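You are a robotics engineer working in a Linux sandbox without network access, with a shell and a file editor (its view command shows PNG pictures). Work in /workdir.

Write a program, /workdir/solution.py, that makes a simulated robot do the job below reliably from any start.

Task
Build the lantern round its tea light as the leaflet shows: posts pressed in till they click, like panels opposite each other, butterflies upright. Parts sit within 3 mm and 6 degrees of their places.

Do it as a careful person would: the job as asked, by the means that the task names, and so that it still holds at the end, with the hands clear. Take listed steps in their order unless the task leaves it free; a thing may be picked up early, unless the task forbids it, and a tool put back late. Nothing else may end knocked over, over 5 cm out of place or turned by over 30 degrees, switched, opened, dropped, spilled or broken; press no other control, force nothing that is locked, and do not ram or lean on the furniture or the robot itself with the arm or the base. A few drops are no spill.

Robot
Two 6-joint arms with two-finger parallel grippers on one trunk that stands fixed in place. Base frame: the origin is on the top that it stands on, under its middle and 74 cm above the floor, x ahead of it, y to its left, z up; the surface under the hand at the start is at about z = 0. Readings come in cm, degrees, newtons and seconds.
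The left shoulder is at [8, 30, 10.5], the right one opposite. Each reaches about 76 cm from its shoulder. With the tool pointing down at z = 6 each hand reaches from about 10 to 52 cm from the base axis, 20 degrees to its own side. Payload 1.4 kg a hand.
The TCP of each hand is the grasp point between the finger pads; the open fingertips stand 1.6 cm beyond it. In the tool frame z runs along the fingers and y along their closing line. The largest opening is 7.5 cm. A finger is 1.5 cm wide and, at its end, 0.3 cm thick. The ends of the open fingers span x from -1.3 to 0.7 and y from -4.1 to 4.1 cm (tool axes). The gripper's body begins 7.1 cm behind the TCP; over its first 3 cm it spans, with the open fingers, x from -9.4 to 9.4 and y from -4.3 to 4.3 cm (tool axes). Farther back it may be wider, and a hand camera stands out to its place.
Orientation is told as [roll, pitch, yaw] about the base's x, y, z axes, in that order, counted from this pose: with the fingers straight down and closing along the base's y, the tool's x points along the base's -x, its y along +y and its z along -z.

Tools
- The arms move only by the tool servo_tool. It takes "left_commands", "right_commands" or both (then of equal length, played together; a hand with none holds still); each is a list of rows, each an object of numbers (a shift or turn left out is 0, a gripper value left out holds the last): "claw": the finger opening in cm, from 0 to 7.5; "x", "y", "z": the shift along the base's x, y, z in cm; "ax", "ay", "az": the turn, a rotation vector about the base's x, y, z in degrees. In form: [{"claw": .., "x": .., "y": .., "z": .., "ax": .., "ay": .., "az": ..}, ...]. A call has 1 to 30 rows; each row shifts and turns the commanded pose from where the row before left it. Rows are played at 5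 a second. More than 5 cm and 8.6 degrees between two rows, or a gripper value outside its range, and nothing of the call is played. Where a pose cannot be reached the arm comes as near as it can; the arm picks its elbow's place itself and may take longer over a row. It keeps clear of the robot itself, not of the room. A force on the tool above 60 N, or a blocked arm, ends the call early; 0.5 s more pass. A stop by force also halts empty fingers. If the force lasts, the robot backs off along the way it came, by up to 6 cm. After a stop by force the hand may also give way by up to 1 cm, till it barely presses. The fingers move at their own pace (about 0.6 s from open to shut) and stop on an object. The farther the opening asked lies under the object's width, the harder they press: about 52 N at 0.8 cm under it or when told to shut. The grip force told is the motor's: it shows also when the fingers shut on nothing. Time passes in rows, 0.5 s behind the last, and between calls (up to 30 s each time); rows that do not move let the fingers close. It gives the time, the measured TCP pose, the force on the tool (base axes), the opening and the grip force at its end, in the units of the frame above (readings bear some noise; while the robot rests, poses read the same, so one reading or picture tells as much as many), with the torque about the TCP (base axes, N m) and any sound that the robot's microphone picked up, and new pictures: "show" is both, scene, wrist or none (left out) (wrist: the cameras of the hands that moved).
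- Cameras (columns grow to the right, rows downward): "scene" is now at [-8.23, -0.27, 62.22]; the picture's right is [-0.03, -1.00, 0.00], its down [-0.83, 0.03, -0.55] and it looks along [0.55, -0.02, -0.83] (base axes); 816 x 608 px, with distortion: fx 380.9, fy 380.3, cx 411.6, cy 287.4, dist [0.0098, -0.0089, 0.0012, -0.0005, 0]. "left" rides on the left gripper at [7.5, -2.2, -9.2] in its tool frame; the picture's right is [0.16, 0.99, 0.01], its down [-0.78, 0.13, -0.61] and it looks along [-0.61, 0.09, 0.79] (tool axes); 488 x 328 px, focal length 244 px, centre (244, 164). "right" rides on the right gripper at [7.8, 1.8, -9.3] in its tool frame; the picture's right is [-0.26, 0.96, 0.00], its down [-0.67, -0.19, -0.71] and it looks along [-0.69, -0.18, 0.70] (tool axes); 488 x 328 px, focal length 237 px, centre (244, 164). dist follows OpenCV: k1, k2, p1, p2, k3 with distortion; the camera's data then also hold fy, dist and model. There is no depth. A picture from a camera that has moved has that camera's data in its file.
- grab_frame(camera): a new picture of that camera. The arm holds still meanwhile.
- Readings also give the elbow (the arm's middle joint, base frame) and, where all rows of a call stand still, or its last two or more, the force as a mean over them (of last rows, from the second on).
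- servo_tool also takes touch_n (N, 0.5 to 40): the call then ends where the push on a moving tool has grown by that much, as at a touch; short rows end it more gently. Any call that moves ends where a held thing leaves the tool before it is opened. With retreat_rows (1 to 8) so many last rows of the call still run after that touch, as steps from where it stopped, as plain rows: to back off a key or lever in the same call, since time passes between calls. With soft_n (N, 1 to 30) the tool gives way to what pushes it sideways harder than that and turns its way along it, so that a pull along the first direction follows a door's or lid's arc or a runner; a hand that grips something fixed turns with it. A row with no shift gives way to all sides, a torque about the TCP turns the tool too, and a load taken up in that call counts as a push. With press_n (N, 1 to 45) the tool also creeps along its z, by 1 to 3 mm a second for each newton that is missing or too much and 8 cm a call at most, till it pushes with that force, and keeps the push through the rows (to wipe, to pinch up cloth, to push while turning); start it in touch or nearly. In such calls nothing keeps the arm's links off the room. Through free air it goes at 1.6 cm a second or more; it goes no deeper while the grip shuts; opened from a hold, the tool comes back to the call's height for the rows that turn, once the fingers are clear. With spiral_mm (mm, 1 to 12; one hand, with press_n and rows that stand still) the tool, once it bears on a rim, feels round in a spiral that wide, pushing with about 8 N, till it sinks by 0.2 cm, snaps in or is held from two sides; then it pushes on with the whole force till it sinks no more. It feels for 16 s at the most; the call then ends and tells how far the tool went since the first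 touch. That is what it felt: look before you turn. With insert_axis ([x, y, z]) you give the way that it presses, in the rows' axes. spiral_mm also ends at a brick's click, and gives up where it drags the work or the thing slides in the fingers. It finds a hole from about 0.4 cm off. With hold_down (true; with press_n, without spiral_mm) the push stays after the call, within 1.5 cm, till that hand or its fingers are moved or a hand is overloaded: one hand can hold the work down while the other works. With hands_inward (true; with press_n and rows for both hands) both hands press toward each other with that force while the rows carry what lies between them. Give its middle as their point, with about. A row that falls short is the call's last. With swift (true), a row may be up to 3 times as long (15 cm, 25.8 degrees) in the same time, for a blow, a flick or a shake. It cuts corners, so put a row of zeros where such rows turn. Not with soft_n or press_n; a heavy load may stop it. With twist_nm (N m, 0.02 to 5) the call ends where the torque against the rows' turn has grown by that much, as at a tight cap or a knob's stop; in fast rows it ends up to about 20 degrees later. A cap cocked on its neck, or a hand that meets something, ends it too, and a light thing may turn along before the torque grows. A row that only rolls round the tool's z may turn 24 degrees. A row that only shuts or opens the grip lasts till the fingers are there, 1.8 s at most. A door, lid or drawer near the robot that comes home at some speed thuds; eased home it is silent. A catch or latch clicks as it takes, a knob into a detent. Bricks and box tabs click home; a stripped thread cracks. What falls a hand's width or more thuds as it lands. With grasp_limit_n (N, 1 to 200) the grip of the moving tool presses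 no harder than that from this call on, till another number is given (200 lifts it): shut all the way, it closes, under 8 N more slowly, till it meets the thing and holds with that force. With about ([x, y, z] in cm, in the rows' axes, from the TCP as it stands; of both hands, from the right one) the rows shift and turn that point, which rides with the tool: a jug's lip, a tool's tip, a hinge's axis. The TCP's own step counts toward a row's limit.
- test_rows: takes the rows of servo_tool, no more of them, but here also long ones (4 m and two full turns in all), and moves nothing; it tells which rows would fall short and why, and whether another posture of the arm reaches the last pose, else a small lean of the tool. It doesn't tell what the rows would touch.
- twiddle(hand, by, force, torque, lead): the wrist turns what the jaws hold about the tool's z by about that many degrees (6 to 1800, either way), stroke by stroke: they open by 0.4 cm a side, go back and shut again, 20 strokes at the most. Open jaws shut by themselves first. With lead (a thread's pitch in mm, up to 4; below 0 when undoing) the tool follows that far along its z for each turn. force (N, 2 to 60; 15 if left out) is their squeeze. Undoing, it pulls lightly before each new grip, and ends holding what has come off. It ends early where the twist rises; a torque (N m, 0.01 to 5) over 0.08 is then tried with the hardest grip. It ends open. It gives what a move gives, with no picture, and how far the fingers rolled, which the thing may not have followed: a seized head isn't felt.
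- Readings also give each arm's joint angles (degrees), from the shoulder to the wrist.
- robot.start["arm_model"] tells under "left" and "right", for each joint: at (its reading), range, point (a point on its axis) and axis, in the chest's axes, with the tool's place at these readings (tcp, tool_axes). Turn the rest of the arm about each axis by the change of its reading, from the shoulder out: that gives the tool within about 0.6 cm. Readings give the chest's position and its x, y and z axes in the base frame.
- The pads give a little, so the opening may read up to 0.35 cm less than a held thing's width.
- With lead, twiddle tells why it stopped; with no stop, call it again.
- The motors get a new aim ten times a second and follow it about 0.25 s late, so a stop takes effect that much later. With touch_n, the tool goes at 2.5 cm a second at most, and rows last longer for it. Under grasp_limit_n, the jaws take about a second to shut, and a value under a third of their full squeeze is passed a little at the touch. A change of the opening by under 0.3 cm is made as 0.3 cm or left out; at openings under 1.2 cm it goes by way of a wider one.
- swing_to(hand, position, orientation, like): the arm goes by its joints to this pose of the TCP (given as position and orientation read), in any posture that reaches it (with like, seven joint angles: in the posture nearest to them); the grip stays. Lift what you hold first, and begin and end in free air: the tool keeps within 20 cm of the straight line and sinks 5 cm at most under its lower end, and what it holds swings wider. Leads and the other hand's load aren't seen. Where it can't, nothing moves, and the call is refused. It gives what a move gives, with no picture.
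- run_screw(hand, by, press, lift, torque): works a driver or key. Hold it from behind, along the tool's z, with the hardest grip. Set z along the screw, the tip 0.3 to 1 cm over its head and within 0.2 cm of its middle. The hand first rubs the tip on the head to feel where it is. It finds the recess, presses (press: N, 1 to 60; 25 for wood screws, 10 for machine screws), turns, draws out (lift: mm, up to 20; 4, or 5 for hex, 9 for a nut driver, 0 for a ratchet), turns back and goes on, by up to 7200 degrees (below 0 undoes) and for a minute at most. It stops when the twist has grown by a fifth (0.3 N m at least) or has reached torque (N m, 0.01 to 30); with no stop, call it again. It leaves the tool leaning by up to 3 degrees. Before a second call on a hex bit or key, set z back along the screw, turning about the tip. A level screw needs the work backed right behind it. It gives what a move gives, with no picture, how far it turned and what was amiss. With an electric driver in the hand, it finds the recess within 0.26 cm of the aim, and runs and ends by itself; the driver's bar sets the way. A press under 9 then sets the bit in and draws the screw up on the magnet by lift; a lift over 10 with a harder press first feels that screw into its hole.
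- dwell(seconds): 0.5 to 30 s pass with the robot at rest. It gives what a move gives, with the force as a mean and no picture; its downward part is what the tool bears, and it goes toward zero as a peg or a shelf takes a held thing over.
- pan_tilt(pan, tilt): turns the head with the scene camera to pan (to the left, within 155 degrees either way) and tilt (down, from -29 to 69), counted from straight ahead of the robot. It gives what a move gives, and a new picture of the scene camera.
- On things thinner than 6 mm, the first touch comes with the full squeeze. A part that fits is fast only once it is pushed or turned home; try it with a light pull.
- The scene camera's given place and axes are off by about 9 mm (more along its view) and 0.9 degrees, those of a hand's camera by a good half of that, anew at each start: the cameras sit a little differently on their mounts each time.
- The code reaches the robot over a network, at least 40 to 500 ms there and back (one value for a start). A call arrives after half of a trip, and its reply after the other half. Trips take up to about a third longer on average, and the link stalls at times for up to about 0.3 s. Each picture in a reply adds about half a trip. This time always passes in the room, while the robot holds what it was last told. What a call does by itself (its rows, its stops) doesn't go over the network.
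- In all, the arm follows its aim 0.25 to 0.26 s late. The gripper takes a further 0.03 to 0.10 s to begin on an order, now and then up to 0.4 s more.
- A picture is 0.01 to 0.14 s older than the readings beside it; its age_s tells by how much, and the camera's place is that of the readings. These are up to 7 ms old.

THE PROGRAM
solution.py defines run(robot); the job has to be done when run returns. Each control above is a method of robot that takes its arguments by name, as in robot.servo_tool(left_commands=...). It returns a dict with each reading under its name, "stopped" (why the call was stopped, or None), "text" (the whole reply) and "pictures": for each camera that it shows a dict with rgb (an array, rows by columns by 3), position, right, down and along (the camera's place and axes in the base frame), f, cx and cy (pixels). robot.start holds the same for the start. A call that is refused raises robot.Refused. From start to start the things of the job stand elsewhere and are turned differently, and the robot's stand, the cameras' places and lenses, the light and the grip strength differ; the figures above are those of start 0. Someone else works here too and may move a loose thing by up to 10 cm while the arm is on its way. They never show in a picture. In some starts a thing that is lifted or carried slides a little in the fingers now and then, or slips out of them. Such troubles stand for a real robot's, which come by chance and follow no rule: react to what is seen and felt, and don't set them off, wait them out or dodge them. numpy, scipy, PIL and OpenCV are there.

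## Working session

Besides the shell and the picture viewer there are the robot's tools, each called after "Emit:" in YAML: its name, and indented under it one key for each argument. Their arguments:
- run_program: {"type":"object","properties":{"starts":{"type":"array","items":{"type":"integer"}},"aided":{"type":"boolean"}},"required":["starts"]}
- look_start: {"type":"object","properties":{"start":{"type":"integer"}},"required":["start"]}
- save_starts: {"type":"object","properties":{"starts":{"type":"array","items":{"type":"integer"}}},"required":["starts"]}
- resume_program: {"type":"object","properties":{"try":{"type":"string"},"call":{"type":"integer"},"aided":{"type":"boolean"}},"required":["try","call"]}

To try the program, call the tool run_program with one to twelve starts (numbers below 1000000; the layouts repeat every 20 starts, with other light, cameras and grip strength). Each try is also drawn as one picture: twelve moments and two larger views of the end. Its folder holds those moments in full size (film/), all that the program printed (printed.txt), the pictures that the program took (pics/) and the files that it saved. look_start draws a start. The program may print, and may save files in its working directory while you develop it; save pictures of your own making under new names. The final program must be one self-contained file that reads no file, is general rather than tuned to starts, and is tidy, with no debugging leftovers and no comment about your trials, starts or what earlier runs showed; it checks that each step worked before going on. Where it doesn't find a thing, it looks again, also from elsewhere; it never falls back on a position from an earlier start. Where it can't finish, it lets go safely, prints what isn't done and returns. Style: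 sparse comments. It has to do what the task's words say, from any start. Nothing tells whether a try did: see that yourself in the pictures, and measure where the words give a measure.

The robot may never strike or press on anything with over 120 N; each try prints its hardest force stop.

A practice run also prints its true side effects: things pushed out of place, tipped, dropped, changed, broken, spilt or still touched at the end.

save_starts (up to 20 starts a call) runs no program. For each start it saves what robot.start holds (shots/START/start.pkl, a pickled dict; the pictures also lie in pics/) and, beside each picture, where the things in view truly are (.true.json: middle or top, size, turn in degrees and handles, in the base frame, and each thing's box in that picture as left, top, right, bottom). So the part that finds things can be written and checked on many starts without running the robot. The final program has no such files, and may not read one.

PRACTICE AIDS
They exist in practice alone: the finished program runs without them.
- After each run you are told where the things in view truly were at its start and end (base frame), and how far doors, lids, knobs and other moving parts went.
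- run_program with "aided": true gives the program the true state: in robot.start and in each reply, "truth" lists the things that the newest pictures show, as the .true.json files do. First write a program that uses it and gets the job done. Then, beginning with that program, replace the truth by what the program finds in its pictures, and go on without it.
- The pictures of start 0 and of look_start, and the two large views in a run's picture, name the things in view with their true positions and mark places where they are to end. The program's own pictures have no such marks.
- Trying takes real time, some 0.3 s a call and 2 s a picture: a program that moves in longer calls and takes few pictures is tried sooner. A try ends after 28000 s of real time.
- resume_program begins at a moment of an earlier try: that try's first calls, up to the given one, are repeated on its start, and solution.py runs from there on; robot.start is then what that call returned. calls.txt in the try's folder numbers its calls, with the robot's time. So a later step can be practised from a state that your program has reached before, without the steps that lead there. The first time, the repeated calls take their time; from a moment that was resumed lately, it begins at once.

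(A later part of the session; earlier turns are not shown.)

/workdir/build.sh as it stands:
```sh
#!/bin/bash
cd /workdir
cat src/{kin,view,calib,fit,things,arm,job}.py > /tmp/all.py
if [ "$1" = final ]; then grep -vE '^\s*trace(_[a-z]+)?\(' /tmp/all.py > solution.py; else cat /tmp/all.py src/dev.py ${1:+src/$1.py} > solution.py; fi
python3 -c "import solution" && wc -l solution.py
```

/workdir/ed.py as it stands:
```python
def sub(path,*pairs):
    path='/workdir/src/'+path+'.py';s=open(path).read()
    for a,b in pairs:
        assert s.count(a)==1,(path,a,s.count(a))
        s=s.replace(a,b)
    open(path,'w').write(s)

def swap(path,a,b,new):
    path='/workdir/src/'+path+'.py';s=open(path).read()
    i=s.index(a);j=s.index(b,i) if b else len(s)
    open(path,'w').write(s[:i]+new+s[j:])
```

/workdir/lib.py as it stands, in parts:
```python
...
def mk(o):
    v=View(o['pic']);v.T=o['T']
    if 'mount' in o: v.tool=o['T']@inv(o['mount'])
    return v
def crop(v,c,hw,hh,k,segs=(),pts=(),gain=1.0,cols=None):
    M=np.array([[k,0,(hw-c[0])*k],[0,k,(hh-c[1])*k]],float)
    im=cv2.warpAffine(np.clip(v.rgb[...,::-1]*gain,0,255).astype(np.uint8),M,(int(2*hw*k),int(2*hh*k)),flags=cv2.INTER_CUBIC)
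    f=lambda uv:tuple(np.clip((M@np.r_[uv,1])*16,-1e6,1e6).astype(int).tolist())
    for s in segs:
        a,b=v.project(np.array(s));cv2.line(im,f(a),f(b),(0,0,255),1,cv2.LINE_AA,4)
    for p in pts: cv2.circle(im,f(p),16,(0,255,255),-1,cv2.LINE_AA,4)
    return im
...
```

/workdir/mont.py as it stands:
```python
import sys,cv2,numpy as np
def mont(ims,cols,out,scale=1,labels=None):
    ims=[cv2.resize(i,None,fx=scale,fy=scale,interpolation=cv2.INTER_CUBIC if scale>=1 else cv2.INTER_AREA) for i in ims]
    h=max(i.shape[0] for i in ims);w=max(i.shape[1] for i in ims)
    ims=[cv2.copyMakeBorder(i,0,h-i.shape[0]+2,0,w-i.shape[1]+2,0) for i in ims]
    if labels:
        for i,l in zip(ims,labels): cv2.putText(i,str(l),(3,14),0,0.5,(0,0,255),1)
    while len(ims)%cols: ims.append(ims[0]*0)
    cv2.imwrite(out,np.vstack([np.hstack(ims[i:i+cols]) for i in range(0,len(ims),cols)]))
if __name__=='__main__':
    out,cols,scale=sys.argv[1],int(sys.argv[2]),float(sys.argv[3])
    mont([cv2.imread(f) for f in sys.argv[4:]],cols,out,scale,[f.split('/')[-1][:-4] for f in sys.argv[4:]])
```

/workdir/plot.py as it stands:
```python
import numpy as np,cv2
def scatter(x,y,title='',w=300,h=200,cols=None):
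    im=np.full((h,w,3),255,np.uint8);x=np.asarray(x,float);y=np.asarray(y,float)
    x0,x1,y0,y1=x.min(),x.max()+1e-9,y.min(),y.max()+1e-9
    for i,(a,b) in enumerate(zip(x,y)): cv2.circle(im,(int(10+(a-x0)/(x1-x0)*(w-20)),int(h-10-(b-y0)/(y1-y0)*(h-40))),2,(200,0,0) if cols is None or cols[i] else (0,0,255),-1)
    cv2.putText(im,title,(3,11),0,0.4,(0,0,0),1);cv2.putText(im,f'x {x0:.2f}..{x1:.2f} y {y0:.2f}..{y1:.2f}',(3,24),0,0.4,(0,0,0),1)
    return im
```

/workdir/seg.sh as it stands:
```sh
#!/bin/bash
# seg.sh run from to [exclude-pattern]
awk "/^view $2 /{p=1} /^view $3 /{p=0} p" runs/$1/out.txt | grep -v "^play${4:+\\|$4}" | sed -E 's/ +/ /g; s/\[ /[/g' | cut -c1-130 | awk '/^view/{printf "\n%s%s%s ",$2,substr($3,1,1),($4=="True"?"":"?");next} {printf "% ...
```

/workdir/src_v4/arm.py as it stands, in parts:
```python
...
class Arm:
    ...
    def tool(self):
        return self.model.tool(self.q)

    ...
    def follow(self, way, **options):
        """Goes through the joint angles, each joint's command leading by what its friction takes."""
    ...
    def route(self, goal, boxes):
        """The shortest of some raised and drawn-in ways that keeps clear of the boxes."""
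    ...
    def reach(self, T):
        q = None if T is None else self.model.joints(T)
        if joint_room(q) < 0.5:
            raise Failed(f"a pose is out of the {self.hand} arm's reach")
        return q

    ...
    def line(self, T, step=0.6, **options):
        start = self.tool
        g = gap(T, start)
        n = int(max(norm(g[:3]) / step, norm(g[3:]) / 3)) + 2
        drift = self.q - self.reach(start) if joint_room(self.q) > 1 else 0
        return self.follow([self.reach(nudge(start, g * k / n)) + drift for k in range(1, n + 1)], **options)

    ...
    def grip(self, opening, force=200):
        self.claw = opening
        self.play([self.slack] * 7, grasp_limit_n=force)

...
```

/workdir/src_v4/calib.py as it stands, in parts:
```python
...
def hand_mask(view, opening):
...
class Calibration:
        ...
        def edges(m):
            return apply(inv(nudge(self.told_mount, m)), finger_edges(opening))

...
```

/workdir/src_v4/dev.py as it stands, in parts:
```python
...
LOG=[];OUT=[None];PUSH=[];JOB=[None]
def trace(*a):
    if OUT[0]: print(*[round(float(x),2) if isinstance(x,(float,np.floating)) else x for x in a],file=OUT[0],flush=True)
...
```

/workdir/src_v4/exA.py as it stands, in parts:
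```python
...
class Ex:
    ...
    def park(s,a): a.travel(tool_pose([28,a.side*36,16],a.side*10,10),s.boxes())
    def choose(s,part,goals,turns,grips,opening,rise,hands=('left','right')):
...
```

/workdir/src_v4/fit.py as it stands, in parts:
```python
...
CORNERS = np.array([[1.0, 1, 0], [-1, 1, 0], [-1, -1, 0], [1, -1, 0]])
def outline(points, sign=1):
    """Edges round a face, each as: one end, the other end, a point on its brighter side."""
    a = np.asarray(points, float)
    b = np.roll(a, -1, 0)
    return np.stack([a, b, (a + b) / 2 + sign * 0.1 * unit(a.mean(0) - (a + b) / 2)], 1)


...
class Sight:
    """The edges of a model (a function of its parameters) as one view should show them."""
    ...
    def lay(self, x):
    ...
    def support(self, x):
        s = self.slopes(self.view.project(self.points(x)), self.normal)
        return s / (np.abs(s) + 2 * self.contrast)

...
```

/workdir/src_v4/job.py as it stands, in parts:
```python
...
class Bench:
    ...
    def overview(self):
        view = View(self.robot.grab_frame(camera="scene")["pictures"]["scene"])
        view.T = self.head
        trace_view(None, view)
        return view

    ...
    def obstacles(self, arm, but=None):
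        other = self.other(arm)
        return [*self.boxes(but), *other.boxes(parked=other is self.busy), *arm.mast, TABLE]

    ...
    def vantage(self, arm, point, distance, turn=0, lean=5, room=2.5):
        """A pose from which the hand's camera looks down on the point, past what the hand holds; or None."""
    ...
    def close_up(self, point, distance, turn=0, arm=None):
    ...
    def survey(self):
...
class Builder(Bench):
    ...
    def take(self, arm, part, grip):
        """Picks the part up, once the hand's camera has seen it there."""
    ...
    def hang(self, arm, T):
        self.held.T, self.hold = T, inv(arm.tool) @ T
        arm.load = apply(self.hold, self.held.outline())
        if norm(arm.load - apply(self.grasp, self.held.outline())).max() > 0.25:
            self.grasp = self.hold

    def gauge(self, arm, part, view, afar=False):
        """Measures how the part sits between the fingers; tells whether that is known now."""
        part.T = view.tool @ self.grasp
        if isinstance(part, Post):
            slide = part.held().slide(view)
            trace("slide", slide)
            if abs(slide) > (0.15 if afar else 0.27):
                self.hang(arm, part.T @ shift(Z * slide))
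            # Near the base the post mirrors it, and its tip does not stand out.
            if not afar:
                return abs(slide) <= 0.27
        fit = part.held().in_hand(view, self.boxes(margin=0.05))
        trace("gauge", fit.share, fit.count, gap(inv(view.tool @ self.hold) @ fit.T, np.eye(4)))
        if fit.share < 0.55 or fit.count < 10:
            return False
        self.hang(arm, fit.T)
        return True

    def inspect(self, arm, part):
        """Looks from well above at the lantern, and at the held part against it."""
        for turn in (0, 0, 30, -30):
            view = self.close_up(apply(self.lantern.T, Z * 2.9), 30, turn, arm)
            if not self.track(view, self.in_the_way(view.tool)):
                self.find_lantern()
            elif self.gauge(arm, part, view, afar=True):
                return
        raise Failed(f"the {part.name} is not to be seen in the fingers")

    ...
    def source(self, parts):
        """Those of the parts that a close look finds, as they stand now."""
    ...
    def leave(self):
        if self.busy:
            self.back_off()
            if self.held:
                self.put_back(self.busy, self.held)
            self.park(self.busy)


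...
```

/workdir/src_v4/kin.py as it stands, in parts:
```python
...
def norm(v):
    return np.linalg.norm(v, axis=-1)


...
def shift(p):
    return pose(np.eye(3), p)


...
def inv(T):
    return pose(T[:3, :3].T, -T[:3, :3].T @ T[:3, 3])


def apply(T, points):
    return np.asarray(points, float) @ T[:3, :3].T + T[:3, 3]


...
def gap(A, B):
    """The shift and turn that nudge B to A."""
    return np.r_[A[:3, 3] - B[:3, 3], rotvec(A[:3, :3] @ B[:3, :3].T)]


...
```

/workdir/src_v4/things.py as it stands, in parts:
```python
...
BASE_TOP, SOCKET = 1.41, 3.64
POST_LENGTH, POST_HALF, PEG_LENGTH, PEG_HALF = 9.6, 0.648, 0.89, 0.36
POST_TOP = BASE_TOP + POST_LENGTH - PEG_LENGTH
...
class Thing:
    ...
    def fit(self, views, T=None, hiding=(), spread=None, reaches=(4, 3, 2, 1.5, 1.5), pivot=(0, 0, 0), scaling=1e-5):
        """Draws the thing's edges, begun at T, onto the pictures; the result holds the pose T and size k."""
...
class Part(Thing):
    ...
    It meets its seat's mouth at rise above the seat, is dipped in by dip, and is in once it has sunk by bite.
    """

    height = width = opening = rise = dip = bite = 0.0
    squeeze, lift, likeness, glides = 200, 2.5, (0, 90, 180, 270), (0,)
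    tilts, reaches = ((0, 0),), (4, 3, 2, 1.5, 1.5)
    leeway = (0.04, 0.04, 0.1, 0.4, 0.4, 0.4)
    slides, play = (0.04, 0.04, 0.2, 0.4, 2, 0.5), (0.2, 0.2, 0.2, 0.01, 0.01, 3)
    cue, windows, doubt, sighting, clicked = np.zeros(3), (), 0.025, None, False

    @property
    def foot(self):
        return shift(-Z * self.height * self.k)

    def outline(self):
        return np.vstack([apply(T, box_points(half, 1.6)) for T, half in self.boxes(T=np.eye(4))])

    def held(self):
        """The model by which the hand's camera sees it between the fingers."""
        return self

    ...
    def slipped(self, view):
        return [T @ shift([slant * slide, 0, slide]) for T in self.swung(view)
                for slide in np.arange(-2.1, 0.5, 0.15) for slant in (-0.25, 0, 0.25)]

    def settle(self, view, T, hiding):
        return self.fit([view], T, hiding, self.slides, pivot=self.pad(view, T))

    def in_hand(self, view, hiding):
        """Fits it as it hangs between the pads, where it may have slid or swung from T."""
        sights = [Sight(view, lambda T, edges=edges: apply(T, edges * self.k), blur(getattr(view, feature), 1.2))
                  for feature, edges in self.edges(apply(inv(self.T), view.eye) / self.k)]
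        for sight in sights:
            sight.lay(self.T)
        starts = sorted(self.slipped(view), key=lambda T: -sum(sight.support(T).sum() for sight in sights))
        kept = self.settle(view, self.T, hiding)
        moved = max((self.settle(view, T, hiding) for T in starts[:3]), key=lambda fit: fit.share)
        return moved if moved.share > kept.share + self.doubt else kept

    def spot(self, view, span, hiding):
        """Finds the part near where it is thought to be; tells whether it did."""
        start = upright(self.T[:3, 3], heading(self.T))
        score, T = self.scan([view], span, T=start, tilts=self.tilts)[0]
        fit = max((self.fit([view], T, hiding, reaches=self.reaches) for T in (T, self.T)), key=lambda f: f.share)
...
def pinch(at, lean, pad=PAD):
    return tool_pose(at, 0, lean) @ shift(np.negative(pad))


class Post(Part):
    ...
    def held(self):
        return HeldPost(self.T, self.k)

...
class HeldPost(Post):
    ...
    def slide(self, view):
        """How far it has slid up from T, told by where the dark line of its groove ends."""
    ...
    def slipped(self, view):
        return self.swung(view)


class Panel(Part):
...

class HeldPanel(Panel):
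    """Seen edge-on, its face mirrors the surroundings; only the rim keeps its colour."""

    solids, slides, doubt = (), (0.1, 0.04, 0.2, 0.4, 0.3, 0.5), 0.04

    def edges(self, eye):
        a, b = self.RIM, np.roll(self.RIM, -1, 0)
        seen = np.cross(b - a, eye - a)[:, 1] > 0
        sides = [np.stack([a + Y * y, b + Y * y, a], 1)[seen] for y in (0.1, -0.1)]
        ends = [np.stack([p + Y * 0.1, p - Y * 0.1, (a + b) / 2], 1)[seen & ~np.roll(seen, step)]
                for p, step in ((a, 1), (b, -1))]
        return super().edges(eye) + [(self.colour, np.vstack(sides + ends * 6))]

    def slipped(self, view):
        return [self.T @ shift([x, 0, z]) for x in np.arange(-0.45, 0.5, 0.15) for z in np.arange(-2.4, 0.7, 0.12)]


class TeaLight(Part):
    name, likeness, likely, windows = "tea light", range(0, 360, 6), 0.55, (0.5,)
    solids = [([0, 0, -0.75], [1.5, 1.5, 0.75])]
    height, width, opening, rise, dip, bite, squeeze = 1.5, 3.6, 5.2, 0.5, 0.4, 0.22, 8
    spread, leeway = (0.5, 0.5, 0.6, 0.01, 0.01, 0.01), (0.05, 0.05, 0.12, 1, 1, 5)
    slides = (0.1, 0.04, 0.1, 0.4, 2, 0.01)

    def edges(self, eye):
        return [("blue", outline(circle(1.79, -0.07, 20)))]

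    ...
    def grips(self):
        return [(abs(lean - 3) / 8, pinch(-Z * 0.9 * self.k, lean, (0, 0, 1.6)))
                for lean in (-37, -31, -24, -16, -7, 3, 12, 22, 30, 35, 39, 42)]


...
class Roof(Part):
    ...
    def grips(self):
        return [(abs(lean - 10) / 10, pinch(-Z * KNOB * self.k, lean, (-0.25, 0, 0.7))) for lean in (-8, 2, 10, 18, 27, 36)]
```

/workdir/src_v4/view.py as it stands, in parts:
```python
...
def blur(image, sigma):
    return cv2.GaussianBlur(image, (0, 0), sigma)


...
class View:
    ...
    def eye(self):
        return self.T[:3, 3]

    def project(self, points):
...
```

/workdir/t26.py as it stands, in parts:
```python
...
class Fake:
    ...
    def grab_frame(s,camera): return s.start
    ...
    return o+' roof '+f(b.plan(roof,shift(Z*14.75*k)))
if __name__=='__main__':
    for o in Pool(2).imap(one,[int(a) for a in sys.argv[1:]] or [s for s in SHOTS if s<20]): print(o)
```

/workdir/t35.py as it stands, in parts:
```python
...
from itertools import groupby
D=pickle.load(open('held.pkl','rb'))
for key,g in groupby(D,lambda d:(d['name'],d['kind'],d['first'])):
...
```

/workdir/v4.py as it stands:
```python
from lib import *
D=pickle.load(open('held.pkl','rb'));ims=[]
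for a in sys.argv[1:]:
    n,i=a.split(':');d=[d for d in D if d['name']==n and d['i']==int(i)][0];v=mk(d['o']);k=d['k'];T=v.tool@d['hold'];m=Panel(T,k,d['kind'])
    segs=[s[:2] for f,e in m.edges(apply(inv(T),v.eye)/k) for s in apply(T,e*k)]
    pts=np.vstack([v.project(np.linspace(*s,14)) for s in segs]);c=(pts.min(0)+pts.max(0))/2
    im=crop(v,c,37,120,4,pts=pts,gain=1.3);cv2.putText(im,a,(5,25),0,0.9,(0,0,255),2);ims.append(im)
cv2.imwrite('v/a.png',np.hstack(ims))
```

View /workdir/v/a.png

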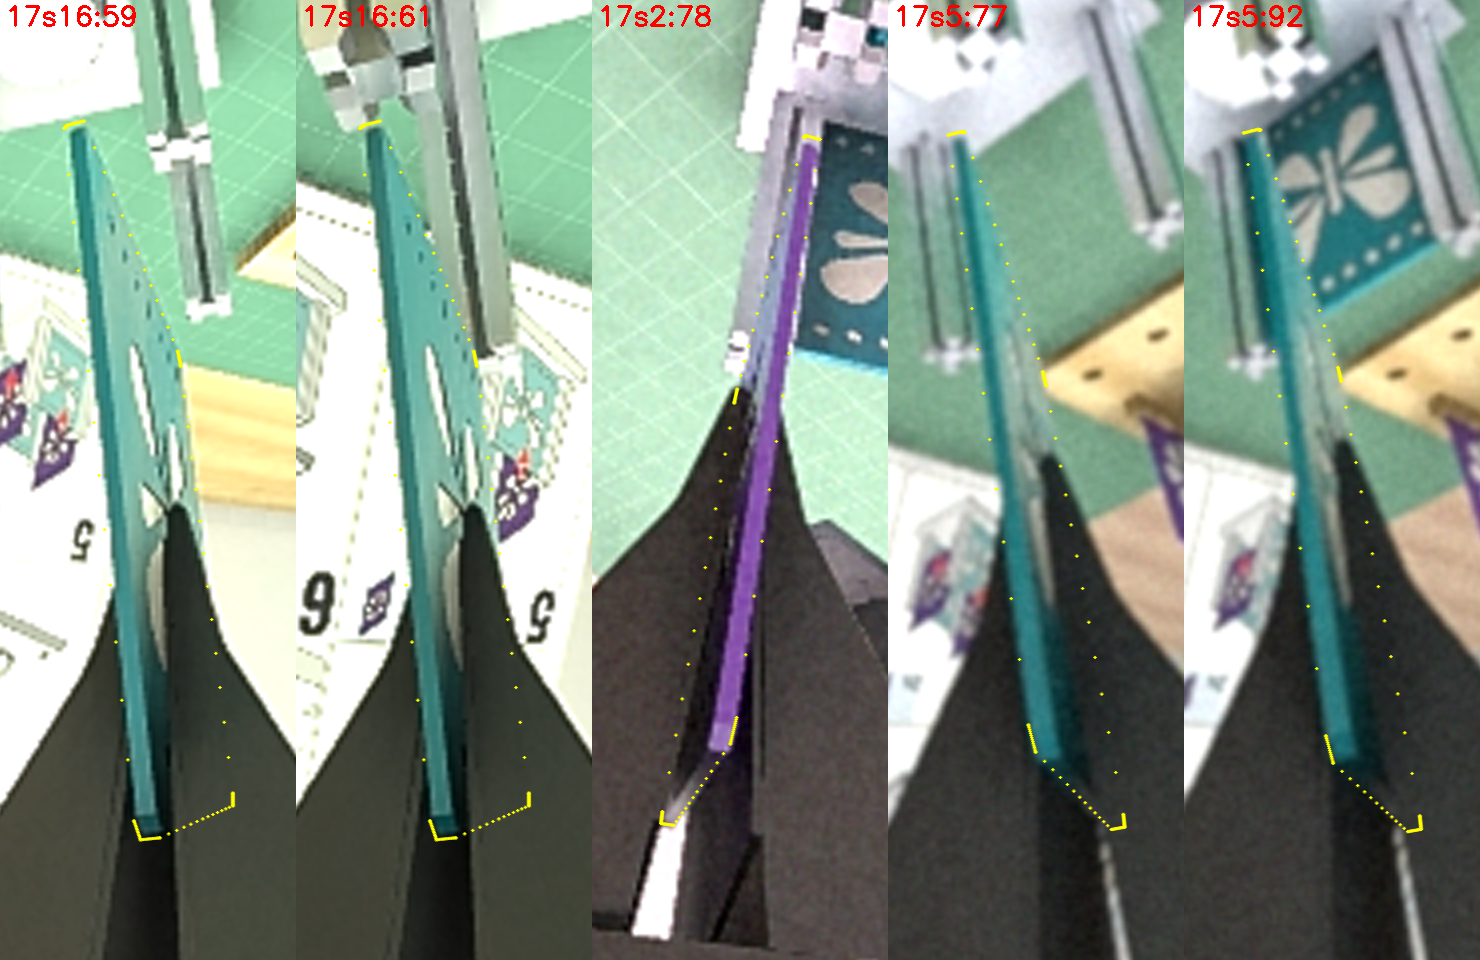

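```bash
cd /workdir && sed -i 's/crop(v,c,37,120,4/crop(v,c,37,120,3/' v4.py && python3 v4.py 18s30:80 18s30:82 18s30:84 18s35:75 && ./seg.sh 018_start30 136 166 'track' | cut -c1-260 | grep -v "^[0-9]*l gauge [^;]*; $"
```

```text
137l gauge 0.68 125 [0.02 -0. -0.01 0.06 -0. -0.15]; HOVER True [-0.86 1.4 2.57 1.76 -0.79 -0.29]; 
138l gauge 0.71 121 [0.05 0.02 0.25 -0.1 0.02 0.29]; DIP teal panel 13 [-0.38 1.26 -2.42 -9.76 2.8 3.04] [2.8 -3.7 5.6]; TROUBLE the teal panel does not go in; 
142l gauge 0.67 122 [0.01 -0. -0.01 0.02 -0.02 -0.04]; HOVER True [-0.18 0.12 2.36 -0.73 3.43 -2.1 ]; 
143l gauge 0.71 122 [0.02 -0. 0.01 0.06 0.01 -0.15]; DIP teal panel 0 [-0.09 0.08 -2.52 -7.37 5.54 -3.59] [0. -0.6 3.5]; 
144l gauge 0.65 118 [-0.01 0. -0.02 -0.06 -0.01 0.05]; HOVER True [0.44 -0.04 2.98 -3.67 2.23 1.86]; 
145l gauge 0.69 118 [0.01 -0. 0.02 0.02 0.01 -0.07]; DIP teal panel 1 [0.6 -0.25 -2.43 -11.11 4.83 0.95] [-1.3 1.1 0.5]; 
150l gauge 0.68 125 [-0.11 -0.03 -0.17 0.04 0.08 -0.33]; HOVER True [-0.88 -1.03 0.32 -8.59 2.2 -5.8 ]; 
151l gauge 0.69 118 [0.11 0.02 0.22 -0.06 -0.05 0.22]; DIP teal panel 2 [0.27 -0.91 -2.23 -15.77 3.51 -3.44] [2.4 -2.6 4. ]; 
157l gauge 0.71 134 [0.01 -0. 0. 0.01 0.01 -0.07]; HOVER True [-0.02 0.23 2.52 -2.55 -0.2 -1.61]; 
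158l gauge 0.71 113 [0.12 0.01 -0.01 0.11 -0.15 -0.26]; DIP teal panel 3 [2.77 0.16 -10.27 -19.77 0.58 -5.15] [1.3 -0.3 0.3]; lower 5.84 5.53 [3.3 -4.3 1.8]; lower 4.29 5.1 [1.6 -4.1 5.6]; 
163l gauge 0.76 142 [-0.01 0. 0.01 -0.02 -0.01 0.15]; HOVER True [0.42 0.07 5.73 -11.3 4.4 0.2 ]; 
164l gauge 0.7 115 [0.14 0.01 -0.03 0.12 -0.19 -0.35]; DIP teal panel 4 [2.78 0.09 -9.31 -30.73 7.28 -3.36] [-0.7 0.3 -0.7]; lower 5.91 5.73 [3.3 -3.5 1.8]; lower 4.34 4.74 [3.1 -4.6 4.1]; lower 2.78 3.16 [1.5 -4. 5.1]; lower 1.21 1.31 [0.1 -1.7 4.3]; lower -0
165l SEATED teal panel None 0.71 17 [0. -0.02 0. 0. -0. 0.79]; DONE teal panel 1764.9; 
```

View /workdir/v/a.png

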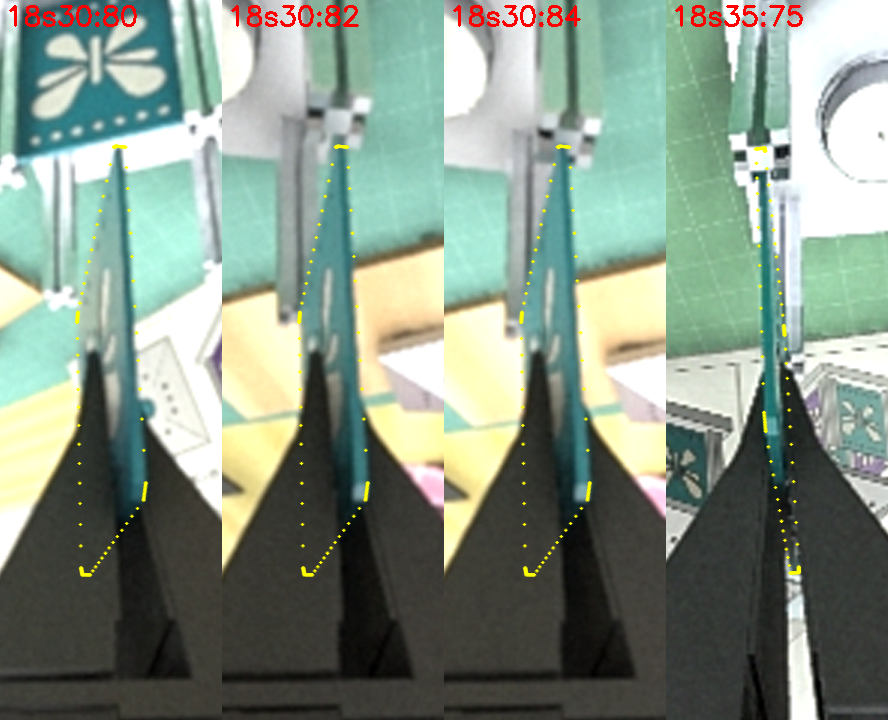

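```bash
cd /workdir && cat > t34.py <<'E'
from lib import *
from itertools import groupby
from multiprocessing import Pool
cv2.setNumThreads(1)
D=[d for d in pickle.load(open('held.pkl','rb')) if d['kind'] in('teal','purple')]
def mkv(d):
    v=mk(d['o']);T,tool=v.T,v.tool;v.T,v.tool=d['o']['mount'],np.eye(4);v.hand=hand_mask(v,d['o']['open']);v.T,v.tool=T,tool;return v
G=[list(g) for _,g in groupby(D,lambda d:(d['name'],d['first']))]
S=[d for g in G for d in (g[0],g[min(2,len(g)-2)])]
old=HeldPanel.edges
def var(w,feat,sides=True,tipw=6):
    def f(self,eye):
        x=np.sign(eye[0]);P=np.array([[3.3*x,0,-8.025],[3.3*x,0,-0.225],[3.08*x,0,0]])
        tip=[[P[0]+Y*.1,P[0]-Y*.1,P[1]]]*tipw;sd=[[P[0]+Y*y,P[1]+Y*y,P[0]] for y in (.1,-.1)]*sides
        fac=[[P[1]+Y*.1,P[1]-Y*.1,P[2]],[P[2]+Y*.1,P[2]-Y*.1,P[1]]]
        return Panel.edges(self,eye)+[(self.colour,np.array(tip+sd))]+[(ft,np.array([e]*w)) for ft,e in zip(feat,fac) if ft]
    return f
HeldPanel.slipped=lambda s,v:[s.T@shift(Z*z) for z in np.arange(-2.4,0.7,0.06)]
V=[('old',old,.04),('cc',var(4,('colour','colour')),.04),('cb',var(5,('colour','blue')),.04),('bb',var(5,('blue','blue')),.04),('-b',var(8,(None,'blue')),.04),('cb-nosides',var(4,('colour','blue'),False),.04)]
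def one(a):
  name,fn,doubt=V[a];HeldPanel.edges=fn;HeldPanel.doubt=doubt;o=''
  for dz in (0,0.45,1.2):
    E=[]
    for d in S:
        v=mkv(d);T=v.tool@d['hold'];m=HeldPanel(T@shift(Z*dz),d['k'],d['kind']);f=m.in_hand(v,[]);c=shift(-Z*4.125*d['k']);e=gap(inv(T@c)@f.T@c,np.eye(4))
        E.append(np.r_[e[:3]-d['off'],f.share])
    E=np.array(E);o+=f"{name} {dz} {np.median(E,0)} {E.std(0)} {np.abs(E[:,[0,2]]).max(0)} low {(E[:,3]<.55).sum()} bad {[S[i]['name']+':%d'%S[i]['i'] for i in np.nonzero(np.abs(E[:,2])>.33)[0]][:5]} {(np.abs(E[:,2])>.25).sum()}\n"
  return o
if __name__=='__main__': print(len(S));print(''.join(Pool(2).map(one,range(len(V)))))
E
time python3 t34.py
```

```text
152
old 0 [-0.    0.01  0.03  0.82] [0.09 0.08 0.07 0.08] [0.3  0.28] low 1 bad [] 1
old 0.45 [-0.02  0.01  0.08  0.82] [0.11 0.08 0.13 0.07] [0.28 0.66] low 1 bad ['17s5:79', '18s23:61', '18s30:82', '18s35:66', '18s35:72'] 10
old 1.2 [-0.    0.01  0.04  0.82] [0.09 0.08 0.16 0.08] [0.25 1.53] low 1 bad ['18s30:82', '18s35:72', '18s35:74', '18s39:89'] 6
cc 0 [ 0.04  0.02 -0.03  0.83] [0.1  0.08 0.08 0.08] [0.3  0.51] low 0 bad ['18s39:77'] 3
cc 0.45 [ 0.02  0.01 -0.01  0.84] [0.13 0.08 0.18 0.08] [0.4  0.66] low 0 bad ['17s1:119', '17s2:220', '18s20:77', '18s20:79', '18s20:94'] 24
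cc 1.2 [ 0.03  0.01 -0.02  0.84] [0.1  0.08 0.12 0.08] [0.25 0.51] low 0 bad ['17s0:89', '18s23:81', '18s30:179', '18s32:71', '18s39:70'] 10
cb 0 [ 0.03  0.02 -0.02  0.84] [0.09 0.08 0.1  0.08] [0.24 0.53] low 0 bad ['17s0:98', '17s0:100', '18s39:77'] 3
cb 0.45 [ 0.02  0.01 -0.    0.84] [0.1  0.08 0.16 0.08] [0.3  0.52] low 0 bad ['17s0:100', '17s2:220', '18s20:79', '18s26:61', '18s26:69'] 22
cb 1.2 [ 0.02  0.01 -0.01  0.84] [0.1  0.08 0.13 0.08] [0.24 0.55] low 0 bad ['17s0:100', '18s23:81', '18s30:179', '18s32:71', '18s39:70'] 12
bb 0 [ 0.04  0.02 -0.02  0.82] [0.09 0.08 0.06 0.08] [0.25 0.2 ] low 2 bad [] 0
bb 0.45 [ 0.03  0.01 -0.02  0.83] [0.1  0.08 0.13 0.08] [0.45 0.83] low 2 bad ['17s16:93', '18s27:65', '18s32:55', '18s35:72', '18s39:68'] 7
bb 1.2 [ 0.03  0.02 -0.02  0.83] [0.09 0.08 0.09 0.08] [0.24 0.77] low 1 bad ['17s16:59'] 2
-b 0 [ 0.04  0.02 -0.03  0.85] [0.09 0.08 0.08 0.08] [0.25 0.38] low 0 bad ['17s0:100'] 3
-b 0.45 [ 0.02  0.01 -0.01  0.85] [0.11 0.08 0.17 0.08] [0.45 0.83] low 0 bad ['17s0:100', '17s16:93', '17s2:61', '17s2:68', '18s27:65'] 19
-b 1.2 [ 0.03  0.01 -0.02  0.85] [0.1  0.08 0.11 0.08] [0.28 0.47] low 0 bad ['17s0:100', '18s30:179', '18s34:99'] 7
cb-nosides 0 [ 0.03  0.01 -0.02  0.86] [0.09 0.08 0.08 0.08] [0.24 0.5 ] low 1 bad ['18s39:77'] 1
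cb-nosides 0.45 [ 0.03  0.01 -0.01  0.86] [0.1  0.08 0.13 0.09] [0.36 0.48] low 2 bad ['17s2:220', '17s5:120', '18s20:77', '18s26:71', '18s30:179'] 15
cb-nosides 1.2 [ 0.03  0.01 -0.02  0.86] [0.09 0.08 0.11 0.08] [0.24 0.52] low 1 bad ['17s0:100', '18s23:81', '18s32:71', '18s39:77', '18s39:79'] 8

real	1m40.168s
user	3m0.523s
sys	0m0.796s
```

```bash
cd /workdir && python3 - <<'E'
s=open('t34.py').read()
i=s.index("V=[");j=s.index("def one")
s=s[:i]+'''PEN=[0]
def in_hand(self, view, hiding):
        sights = [Sight(view, lambda T, edges=edges: apply(T, edges * self.k), blur(getattr(view, feature), 1.2))
                  for feature, edges in self.edges(apply(inv(self.T), view.eye) / self.k)]
        for sight in sights: sight.lay(self.T)
        sup=lambda T: np.concatenate([sight.support(T) for sight in sights]).mean()
        starts = sorted(self.slipped(view), key=lambda T: -sup(T))
        kept = self.settle(view, self.T, hiding)
        key=lambda fit: fit.share-PEN[0]*abs(fit.x[0])+PEN[1]*sup(fit.T)
        moved = max((self.settle(view, T, hiding) for T in starts[:3]), key=key)
        return moved if key(moved) > key(kept) + self.doubt else kept
HeldPanel.in_hand=in_hand
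bb=var(5,('blue','blue'))
V=[('bb.02',bb,.02,(0,0),.1),('bb pen',bb,.04,(.2,0),.1),('bb x.06',bb,.03,(0,0),.06),('bb sup',bb,.05,(0,1),.08),('bb sup pen',bb,.06,(.2,1),.08),('pp',var(5,('pale','pale')),.03,(0,0),.08)]
'''+s[j:].replace('name,fn,doubt=V[a];','name,fn,doubt,PEN[:],sx=V[a];HeldPanel.slides=(sx,*HeldPanel.slides[1:]);')
open('t34.py','w').write(s)
E
python3 t34.py | cut -c1-190
```

```text
152
bb.02 0 [ 0.04  0.02 -0.02  0.82] [0.09 0.08 0.06 0.08] [0.25 0.2 ] low 2 bad [] 0
bb.02 0.45 [ 0.03  0.02 -0.02  0.83] [0.09 0.08 0.1  0.08] [0.25 0.66] low 2 bad ['17s16:93', '18s27:65', '18s39:70'] 4
bb.02 1.2 [ 0.03  0.02 -0.02  0.83] [0.09 0.08 0.09 0.08] [0.24 0.77] low 1 bad ['17s16:59'] 2
bb pen 0 [ 0.04  0.02 -0.02  0.82] [0.09 0.08 0.07 0.08] [0.25 0.36] low 2 bad ['18s39:77'] 2
bb pen 0.45 [ 0.03  0.01 -0.02  0.82] [0.09 0.08 0.12 0.08] [0.25 0.66] low 2 bad ['17s16:93', '18s32:55', '18s35:74', '18s39:68', '18s39:70'] 6
bb pen 1.2 [ 0.03  0.02 -0.02  0.83] [0.09 0.08 0.09 0.08] [0.24 0.77] low 1 bad ['17s16:59'] 2
bb x.06 0 [ 0.03  0.02 -0.02  0.83] [0.09 0.08 0.07 0.08] [0.24 0.25] low 1 bad [] 1
bb x.06 0.45 [ 0.03  0.02 -0.02  0.83] [0.09 0.08 0.1  0.08] [0.24 0.72] low 1 bad ['18s39:70'] 3
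bb x.06 1.2 [ 0.03  0.02 -0.02  0.83] [0.09 0.08 0.09 0.08] [0.24 0.76] low 1 bad ['17s16:59'] 2
bb sup 0 [ 0.04  0.02 -0.02  0.83] [0.09 0.08 0.07 0.08] [0.3  0.32] low 1 bad [] 3
bb sup 0.45 [ 0.03  0.01 -0.02  0.83] [0.09 0.08 0.1  0.08] [0.24 0.62] low 1 bad ['18s39:68'] 5
bb sup 1.2 [ 0.04  0.01 -0.02  0.83] [0.09 0.08 0.07 0.08] [0.24 0.2 ] low 1 bad [] 0
bb sup pen 0 [ 0.03  0.02 -0.02  0.83] [0.09 0.08 0.08 0.08] [0.3  0.32] low 1 bad [] 4
bb sup pen 0.45 [ 0.03  0.01 -0.02  0.83] [0.09 0.08 0.1  0.08] [0.24 0.62] low 1 bad ['18s39:68'] 5
bb sup pen 1.2 [ 0.04  0.01 -0.02  0.83] [0.09 0.08 0.06 0.08] [0.24 0.2 ] low 1 bad [] 0
pp 0 [ 0.03  0.02 -0.02  0.83] [0.09 0.08 0.07 0.08] [0.24 0.46] low 2 bad ['17s0:100'] 1
pp 0.45 [ 0.03  0.01 -0.02  0.83] [0.09 0.08 0.12 0.08] [0.24 0.69] low 1 bad ['17s0:100', '18s23:61', '18s32:55', '18s39:68', '18s39:70'] 6
pp 1.2 [ 0.03  0.01 -0.02  0.83] [0.09 0.08 0.08 0.08] [0.24 0.34] low 2 bad ['17s0:100'] 2
```

```bash
cd /workdir && cat > e1.py <<'E'
from ed import *
swap('things','class HeldPanel','class TeaLight','''class HeldPanel(Panel):
    """Seen edge-on, its face mirrors the surroundings; the near rim and its bright upper chamfer stand out."""

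    solids, slides = (), (0.07, 0.04, 0.2, 0.4, 0.3, 0.5)

    def edges(self, eye):
        foot, knee, top = self.RIM[[7, 0, 1]] * [np.sign(eye[0]), 1, 1]
        sides = [[foot + Y * y, knee + Y * y, foot] for y in (0.1, -0.1)]
        tip, *chamfer = [[a + Y * 0.1, a - Y * 0.1, b] for a, b in ((foot, knee), (knee, top), (top, knee))]
        return super().edges(eye) + [(self.colour, np.array(sides + [tip] * 6)), ("blue", np.array(chamfer * 5))]

    def slipped(self, view):
        return [self.T @ shift(Z * z) for z in np.arange(-2.4, 1.5, 0.06)]


''')
sub('job',('''        if norm(arm.load - apply(self.grasp, self.held.outline())).max() > 0.25:
            self.grasp = self.hold
''','''        slide = (inv(self.grasp) @ self.hold)[2, 3]
        if abs(slide) > 0.2:
            self.grasp = self.grasp @ shift(Z * slide)
'''))
E
python3 e1.py; cat > t38.py <<'E'
from lib import *
from itertools import groupby
D=[d for d in pickle.load(open('held.pkl','rb')) if d['kind']=='post'];B=[]
for n,g in groupby(D,lambda d:d['name']):
    g=list(g);e=[]
    for d in g:
        v=mk(d['o']);m=HeldPost(v.tool@d['hold'],d['k']);e.append(m.slide(v)-d['off'][2])
        if abs(e[-1])>0.28: B.append((d,e[-1]))
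    e=np.array(e);print(n,len(e),'%.2f'%np.median(e),[(d['i'],round(float(x),2)) for d,x in zip(g,e) if abs(x)>.25])
ims=[]
for d,e in sorted(B,key=lambda b:-abs(b[1]))[:6]:
    v=mk(d['o']);T=v.tool@d['hold']@shift(Z*d['off'][2]);near=np.sign(apply(inv(T),v.eye));P=v.project(apply(T,np.array([[POST_HALF*near[0],y*near[1],z] for y in (-.42,.02,.42) for z in (0,-1,-2,-3,-4)])*d['k']))
    im=crop(v,P[6],35,70,3,pts=P,gain=1.5);cv2.putText(im,f"{d['name']}:{d['i']} {e:.2f}",(3,20),0,.6,(0,0,255),2);ims.append(im)
cv2.imwrite('v/a.png',np.hstack(ims))
E
python3 t38.py
```

```text
17s0 23 0.02 []
17s1 34 0.08 []
17s16 19 0.05 []
17s2 18 0.15 []
17s4 25 -0.05 []
17s5 33 -0.01 []
17s8 46 0.06 [(72, -0.4)]
18s20 30 -0.00 []
18s21 34 -0.03 []
18s23 19 0.01 []
18s26 17 -0.01 []
18s27 28 0.05 [(34, 0.37), (39, -0.32), (50, 0.43), (52, 0.42), (56, 0.41), (58, 0.43)]
18s29 18 -0.01 []
18s30 24 0.01 []
18s31 17 0.01 []
18s32 17 0.01 []
18s34 25 0.03 []
18s35 20 0.10 [(41, 1.7)]
18s39 18 0.08 []
```

View /workdir/v/a.png

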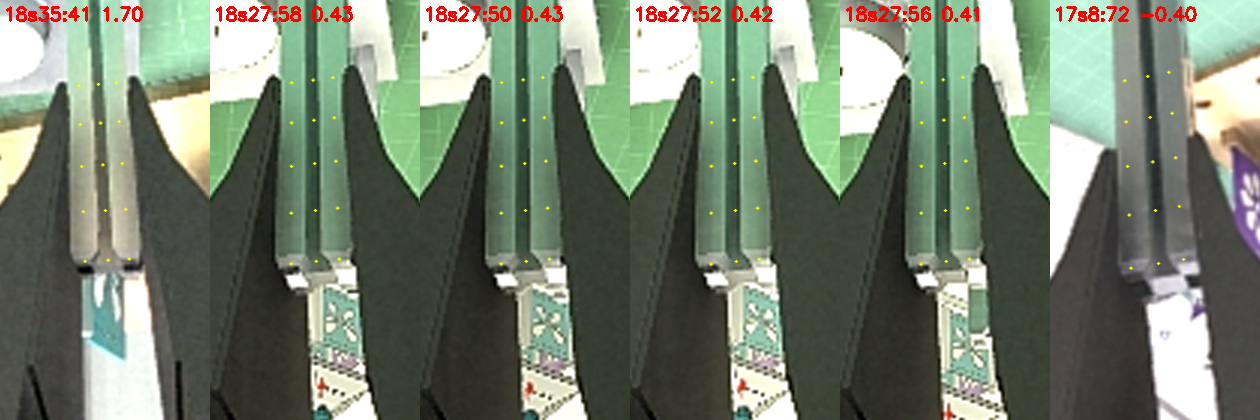

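```bash
cd /workdir && cat > e1.py <<'E'
from ed import *
sub('job',('''        slide = (inv(self.grasp) @ self.hold)[2, 3]
        if abs(slide) > 0.2:
            self.grasp = self.grasp @ shift(Z * slide)
''','''        slid = (inv(self.grasp) @ self.hold)[2, 3]
        if abs(slid - self.slid) > 0.2:
            self.slid = slid
'''),('''        part.T = view.tool @ self.grasp
''','''        part.T = view.tool @ self.grasp @ shift(Z * self.slid)
'''),('slide = part.held().slide(view)','slide = min(part.held().slide(view), -self.slid)'),
('self.grasp = self.hold\n        for group','self.grasp, self.slid = self.hold, 0.0\n        for group'),
('self.close_up(apply(self.lantern.T, Z * 2.9), 30, turn, arm)','self.close_up(apply(self.lantern.T, Z * 2.9), part.afar, turn, arm)'))
sub('things',('cue, windows, doubt, sighting, clicked = np.zeros(3), (), 0.025, None, False','cue, windows, afar, doubt = np.zeros(3), (), 30, 0.025\n    sighting, clicked = None, False'),
('name, likeness, likely, windows = "tea light", range(0, 360, 6), 0.55, (0.5,)','name, likeness, likely, windows, afar = "tea light", range(0, 360, 6), 0.55, (0.5,), 16'),
('pinch(-Z * 0.9 * self.k, lean, (0, 0, 1.6))','pinch(-Z * self.k, lean, (0, 0, 1.6))'),('lean, (-0.25, 0, 0.7))','lean, (-0.25, 0, 0.5))'))
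E
python3 e1.py; cat > src/drop1.py <<'E'


def _run(robot):
    b=Builder(robot);b.survey();rng=np.random.default_rng(int(abs(robot.start['left_position'][0])*1000));k=b.lantern.k
    posts=[p for p in b.rack.parts if isinstance(p,Post)];pans=[p for p in b.rack.parts if isinstance(p,Panel)];D=[]
    sock=shift((CORNERS[0]*SOCKET+Z*POST_TOP)*k);side=shift(np.array([0,SOCKET,BASE_TOP+Panel.height])*k)
    for parts,seat,key in (([b.tea_light],shift(Z*2.9),'light'),([posts[1]],sock,'post'),([posts[2]],sock,'post'),([pans[3]],side,'teal'),([pans[0]],side,'purple'),([b.roof],shift(Z*14.7),'lantern roof')):
        try:
            b.take(*b.choose(b.source(parts),seat));arm,part=b.busy,b.held
            way=arm.route(arm.reach(b.vantage(arm,apply(b.lantern.T,Z*2.9),part.afar)),b.obstacles(arm))
            n=int(rng.integers(1,len(way)+1));arm.follow(way[:n]);z=(arm.tool@b.hold@part.foot)[:3,3]
            arm.grip(part.width+0.6);b.held,arm.load=None,np.zeros((0,3));arm.line(shift(Z*4)@arm.tool);b.park(arm)
            r=robot.grab_frame(camera='scene');v=b.overview();LOG[-1]['truth']=r['truth'];i=len(LOG)-1
            z0=[t for t in robot.start['truth'] if t['name'].endswith('base')][0]['foot_top_z'][0]
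            old=[t['centre'] for t in robot.start['truth']]+[d[1]['centre'] for d in D]
            new=[t for t in r['truth'] if key in t['name'] and min(norm(np.subtract(t['centre'],c)) for c in old)>0.9]
            trace('FELL',key,z,[(t['centre'],t['tilt'],np.subtract(t['foot_top_z'],z0)) for t in new])
            for t in new[:1]:
                c=np.array(t['centre'])-Z*z0;D.append((i,t))
                for turn in (40,-40): b.close_up(c,23,turn)
        except (Failed,robot.Refused) as e: trace('TROUBLE',e)
    pickle.dump(D,open('drops.pkl','wb'));b.leave()
E
./build.sh drop1
```

```text
1914 solution.py
```

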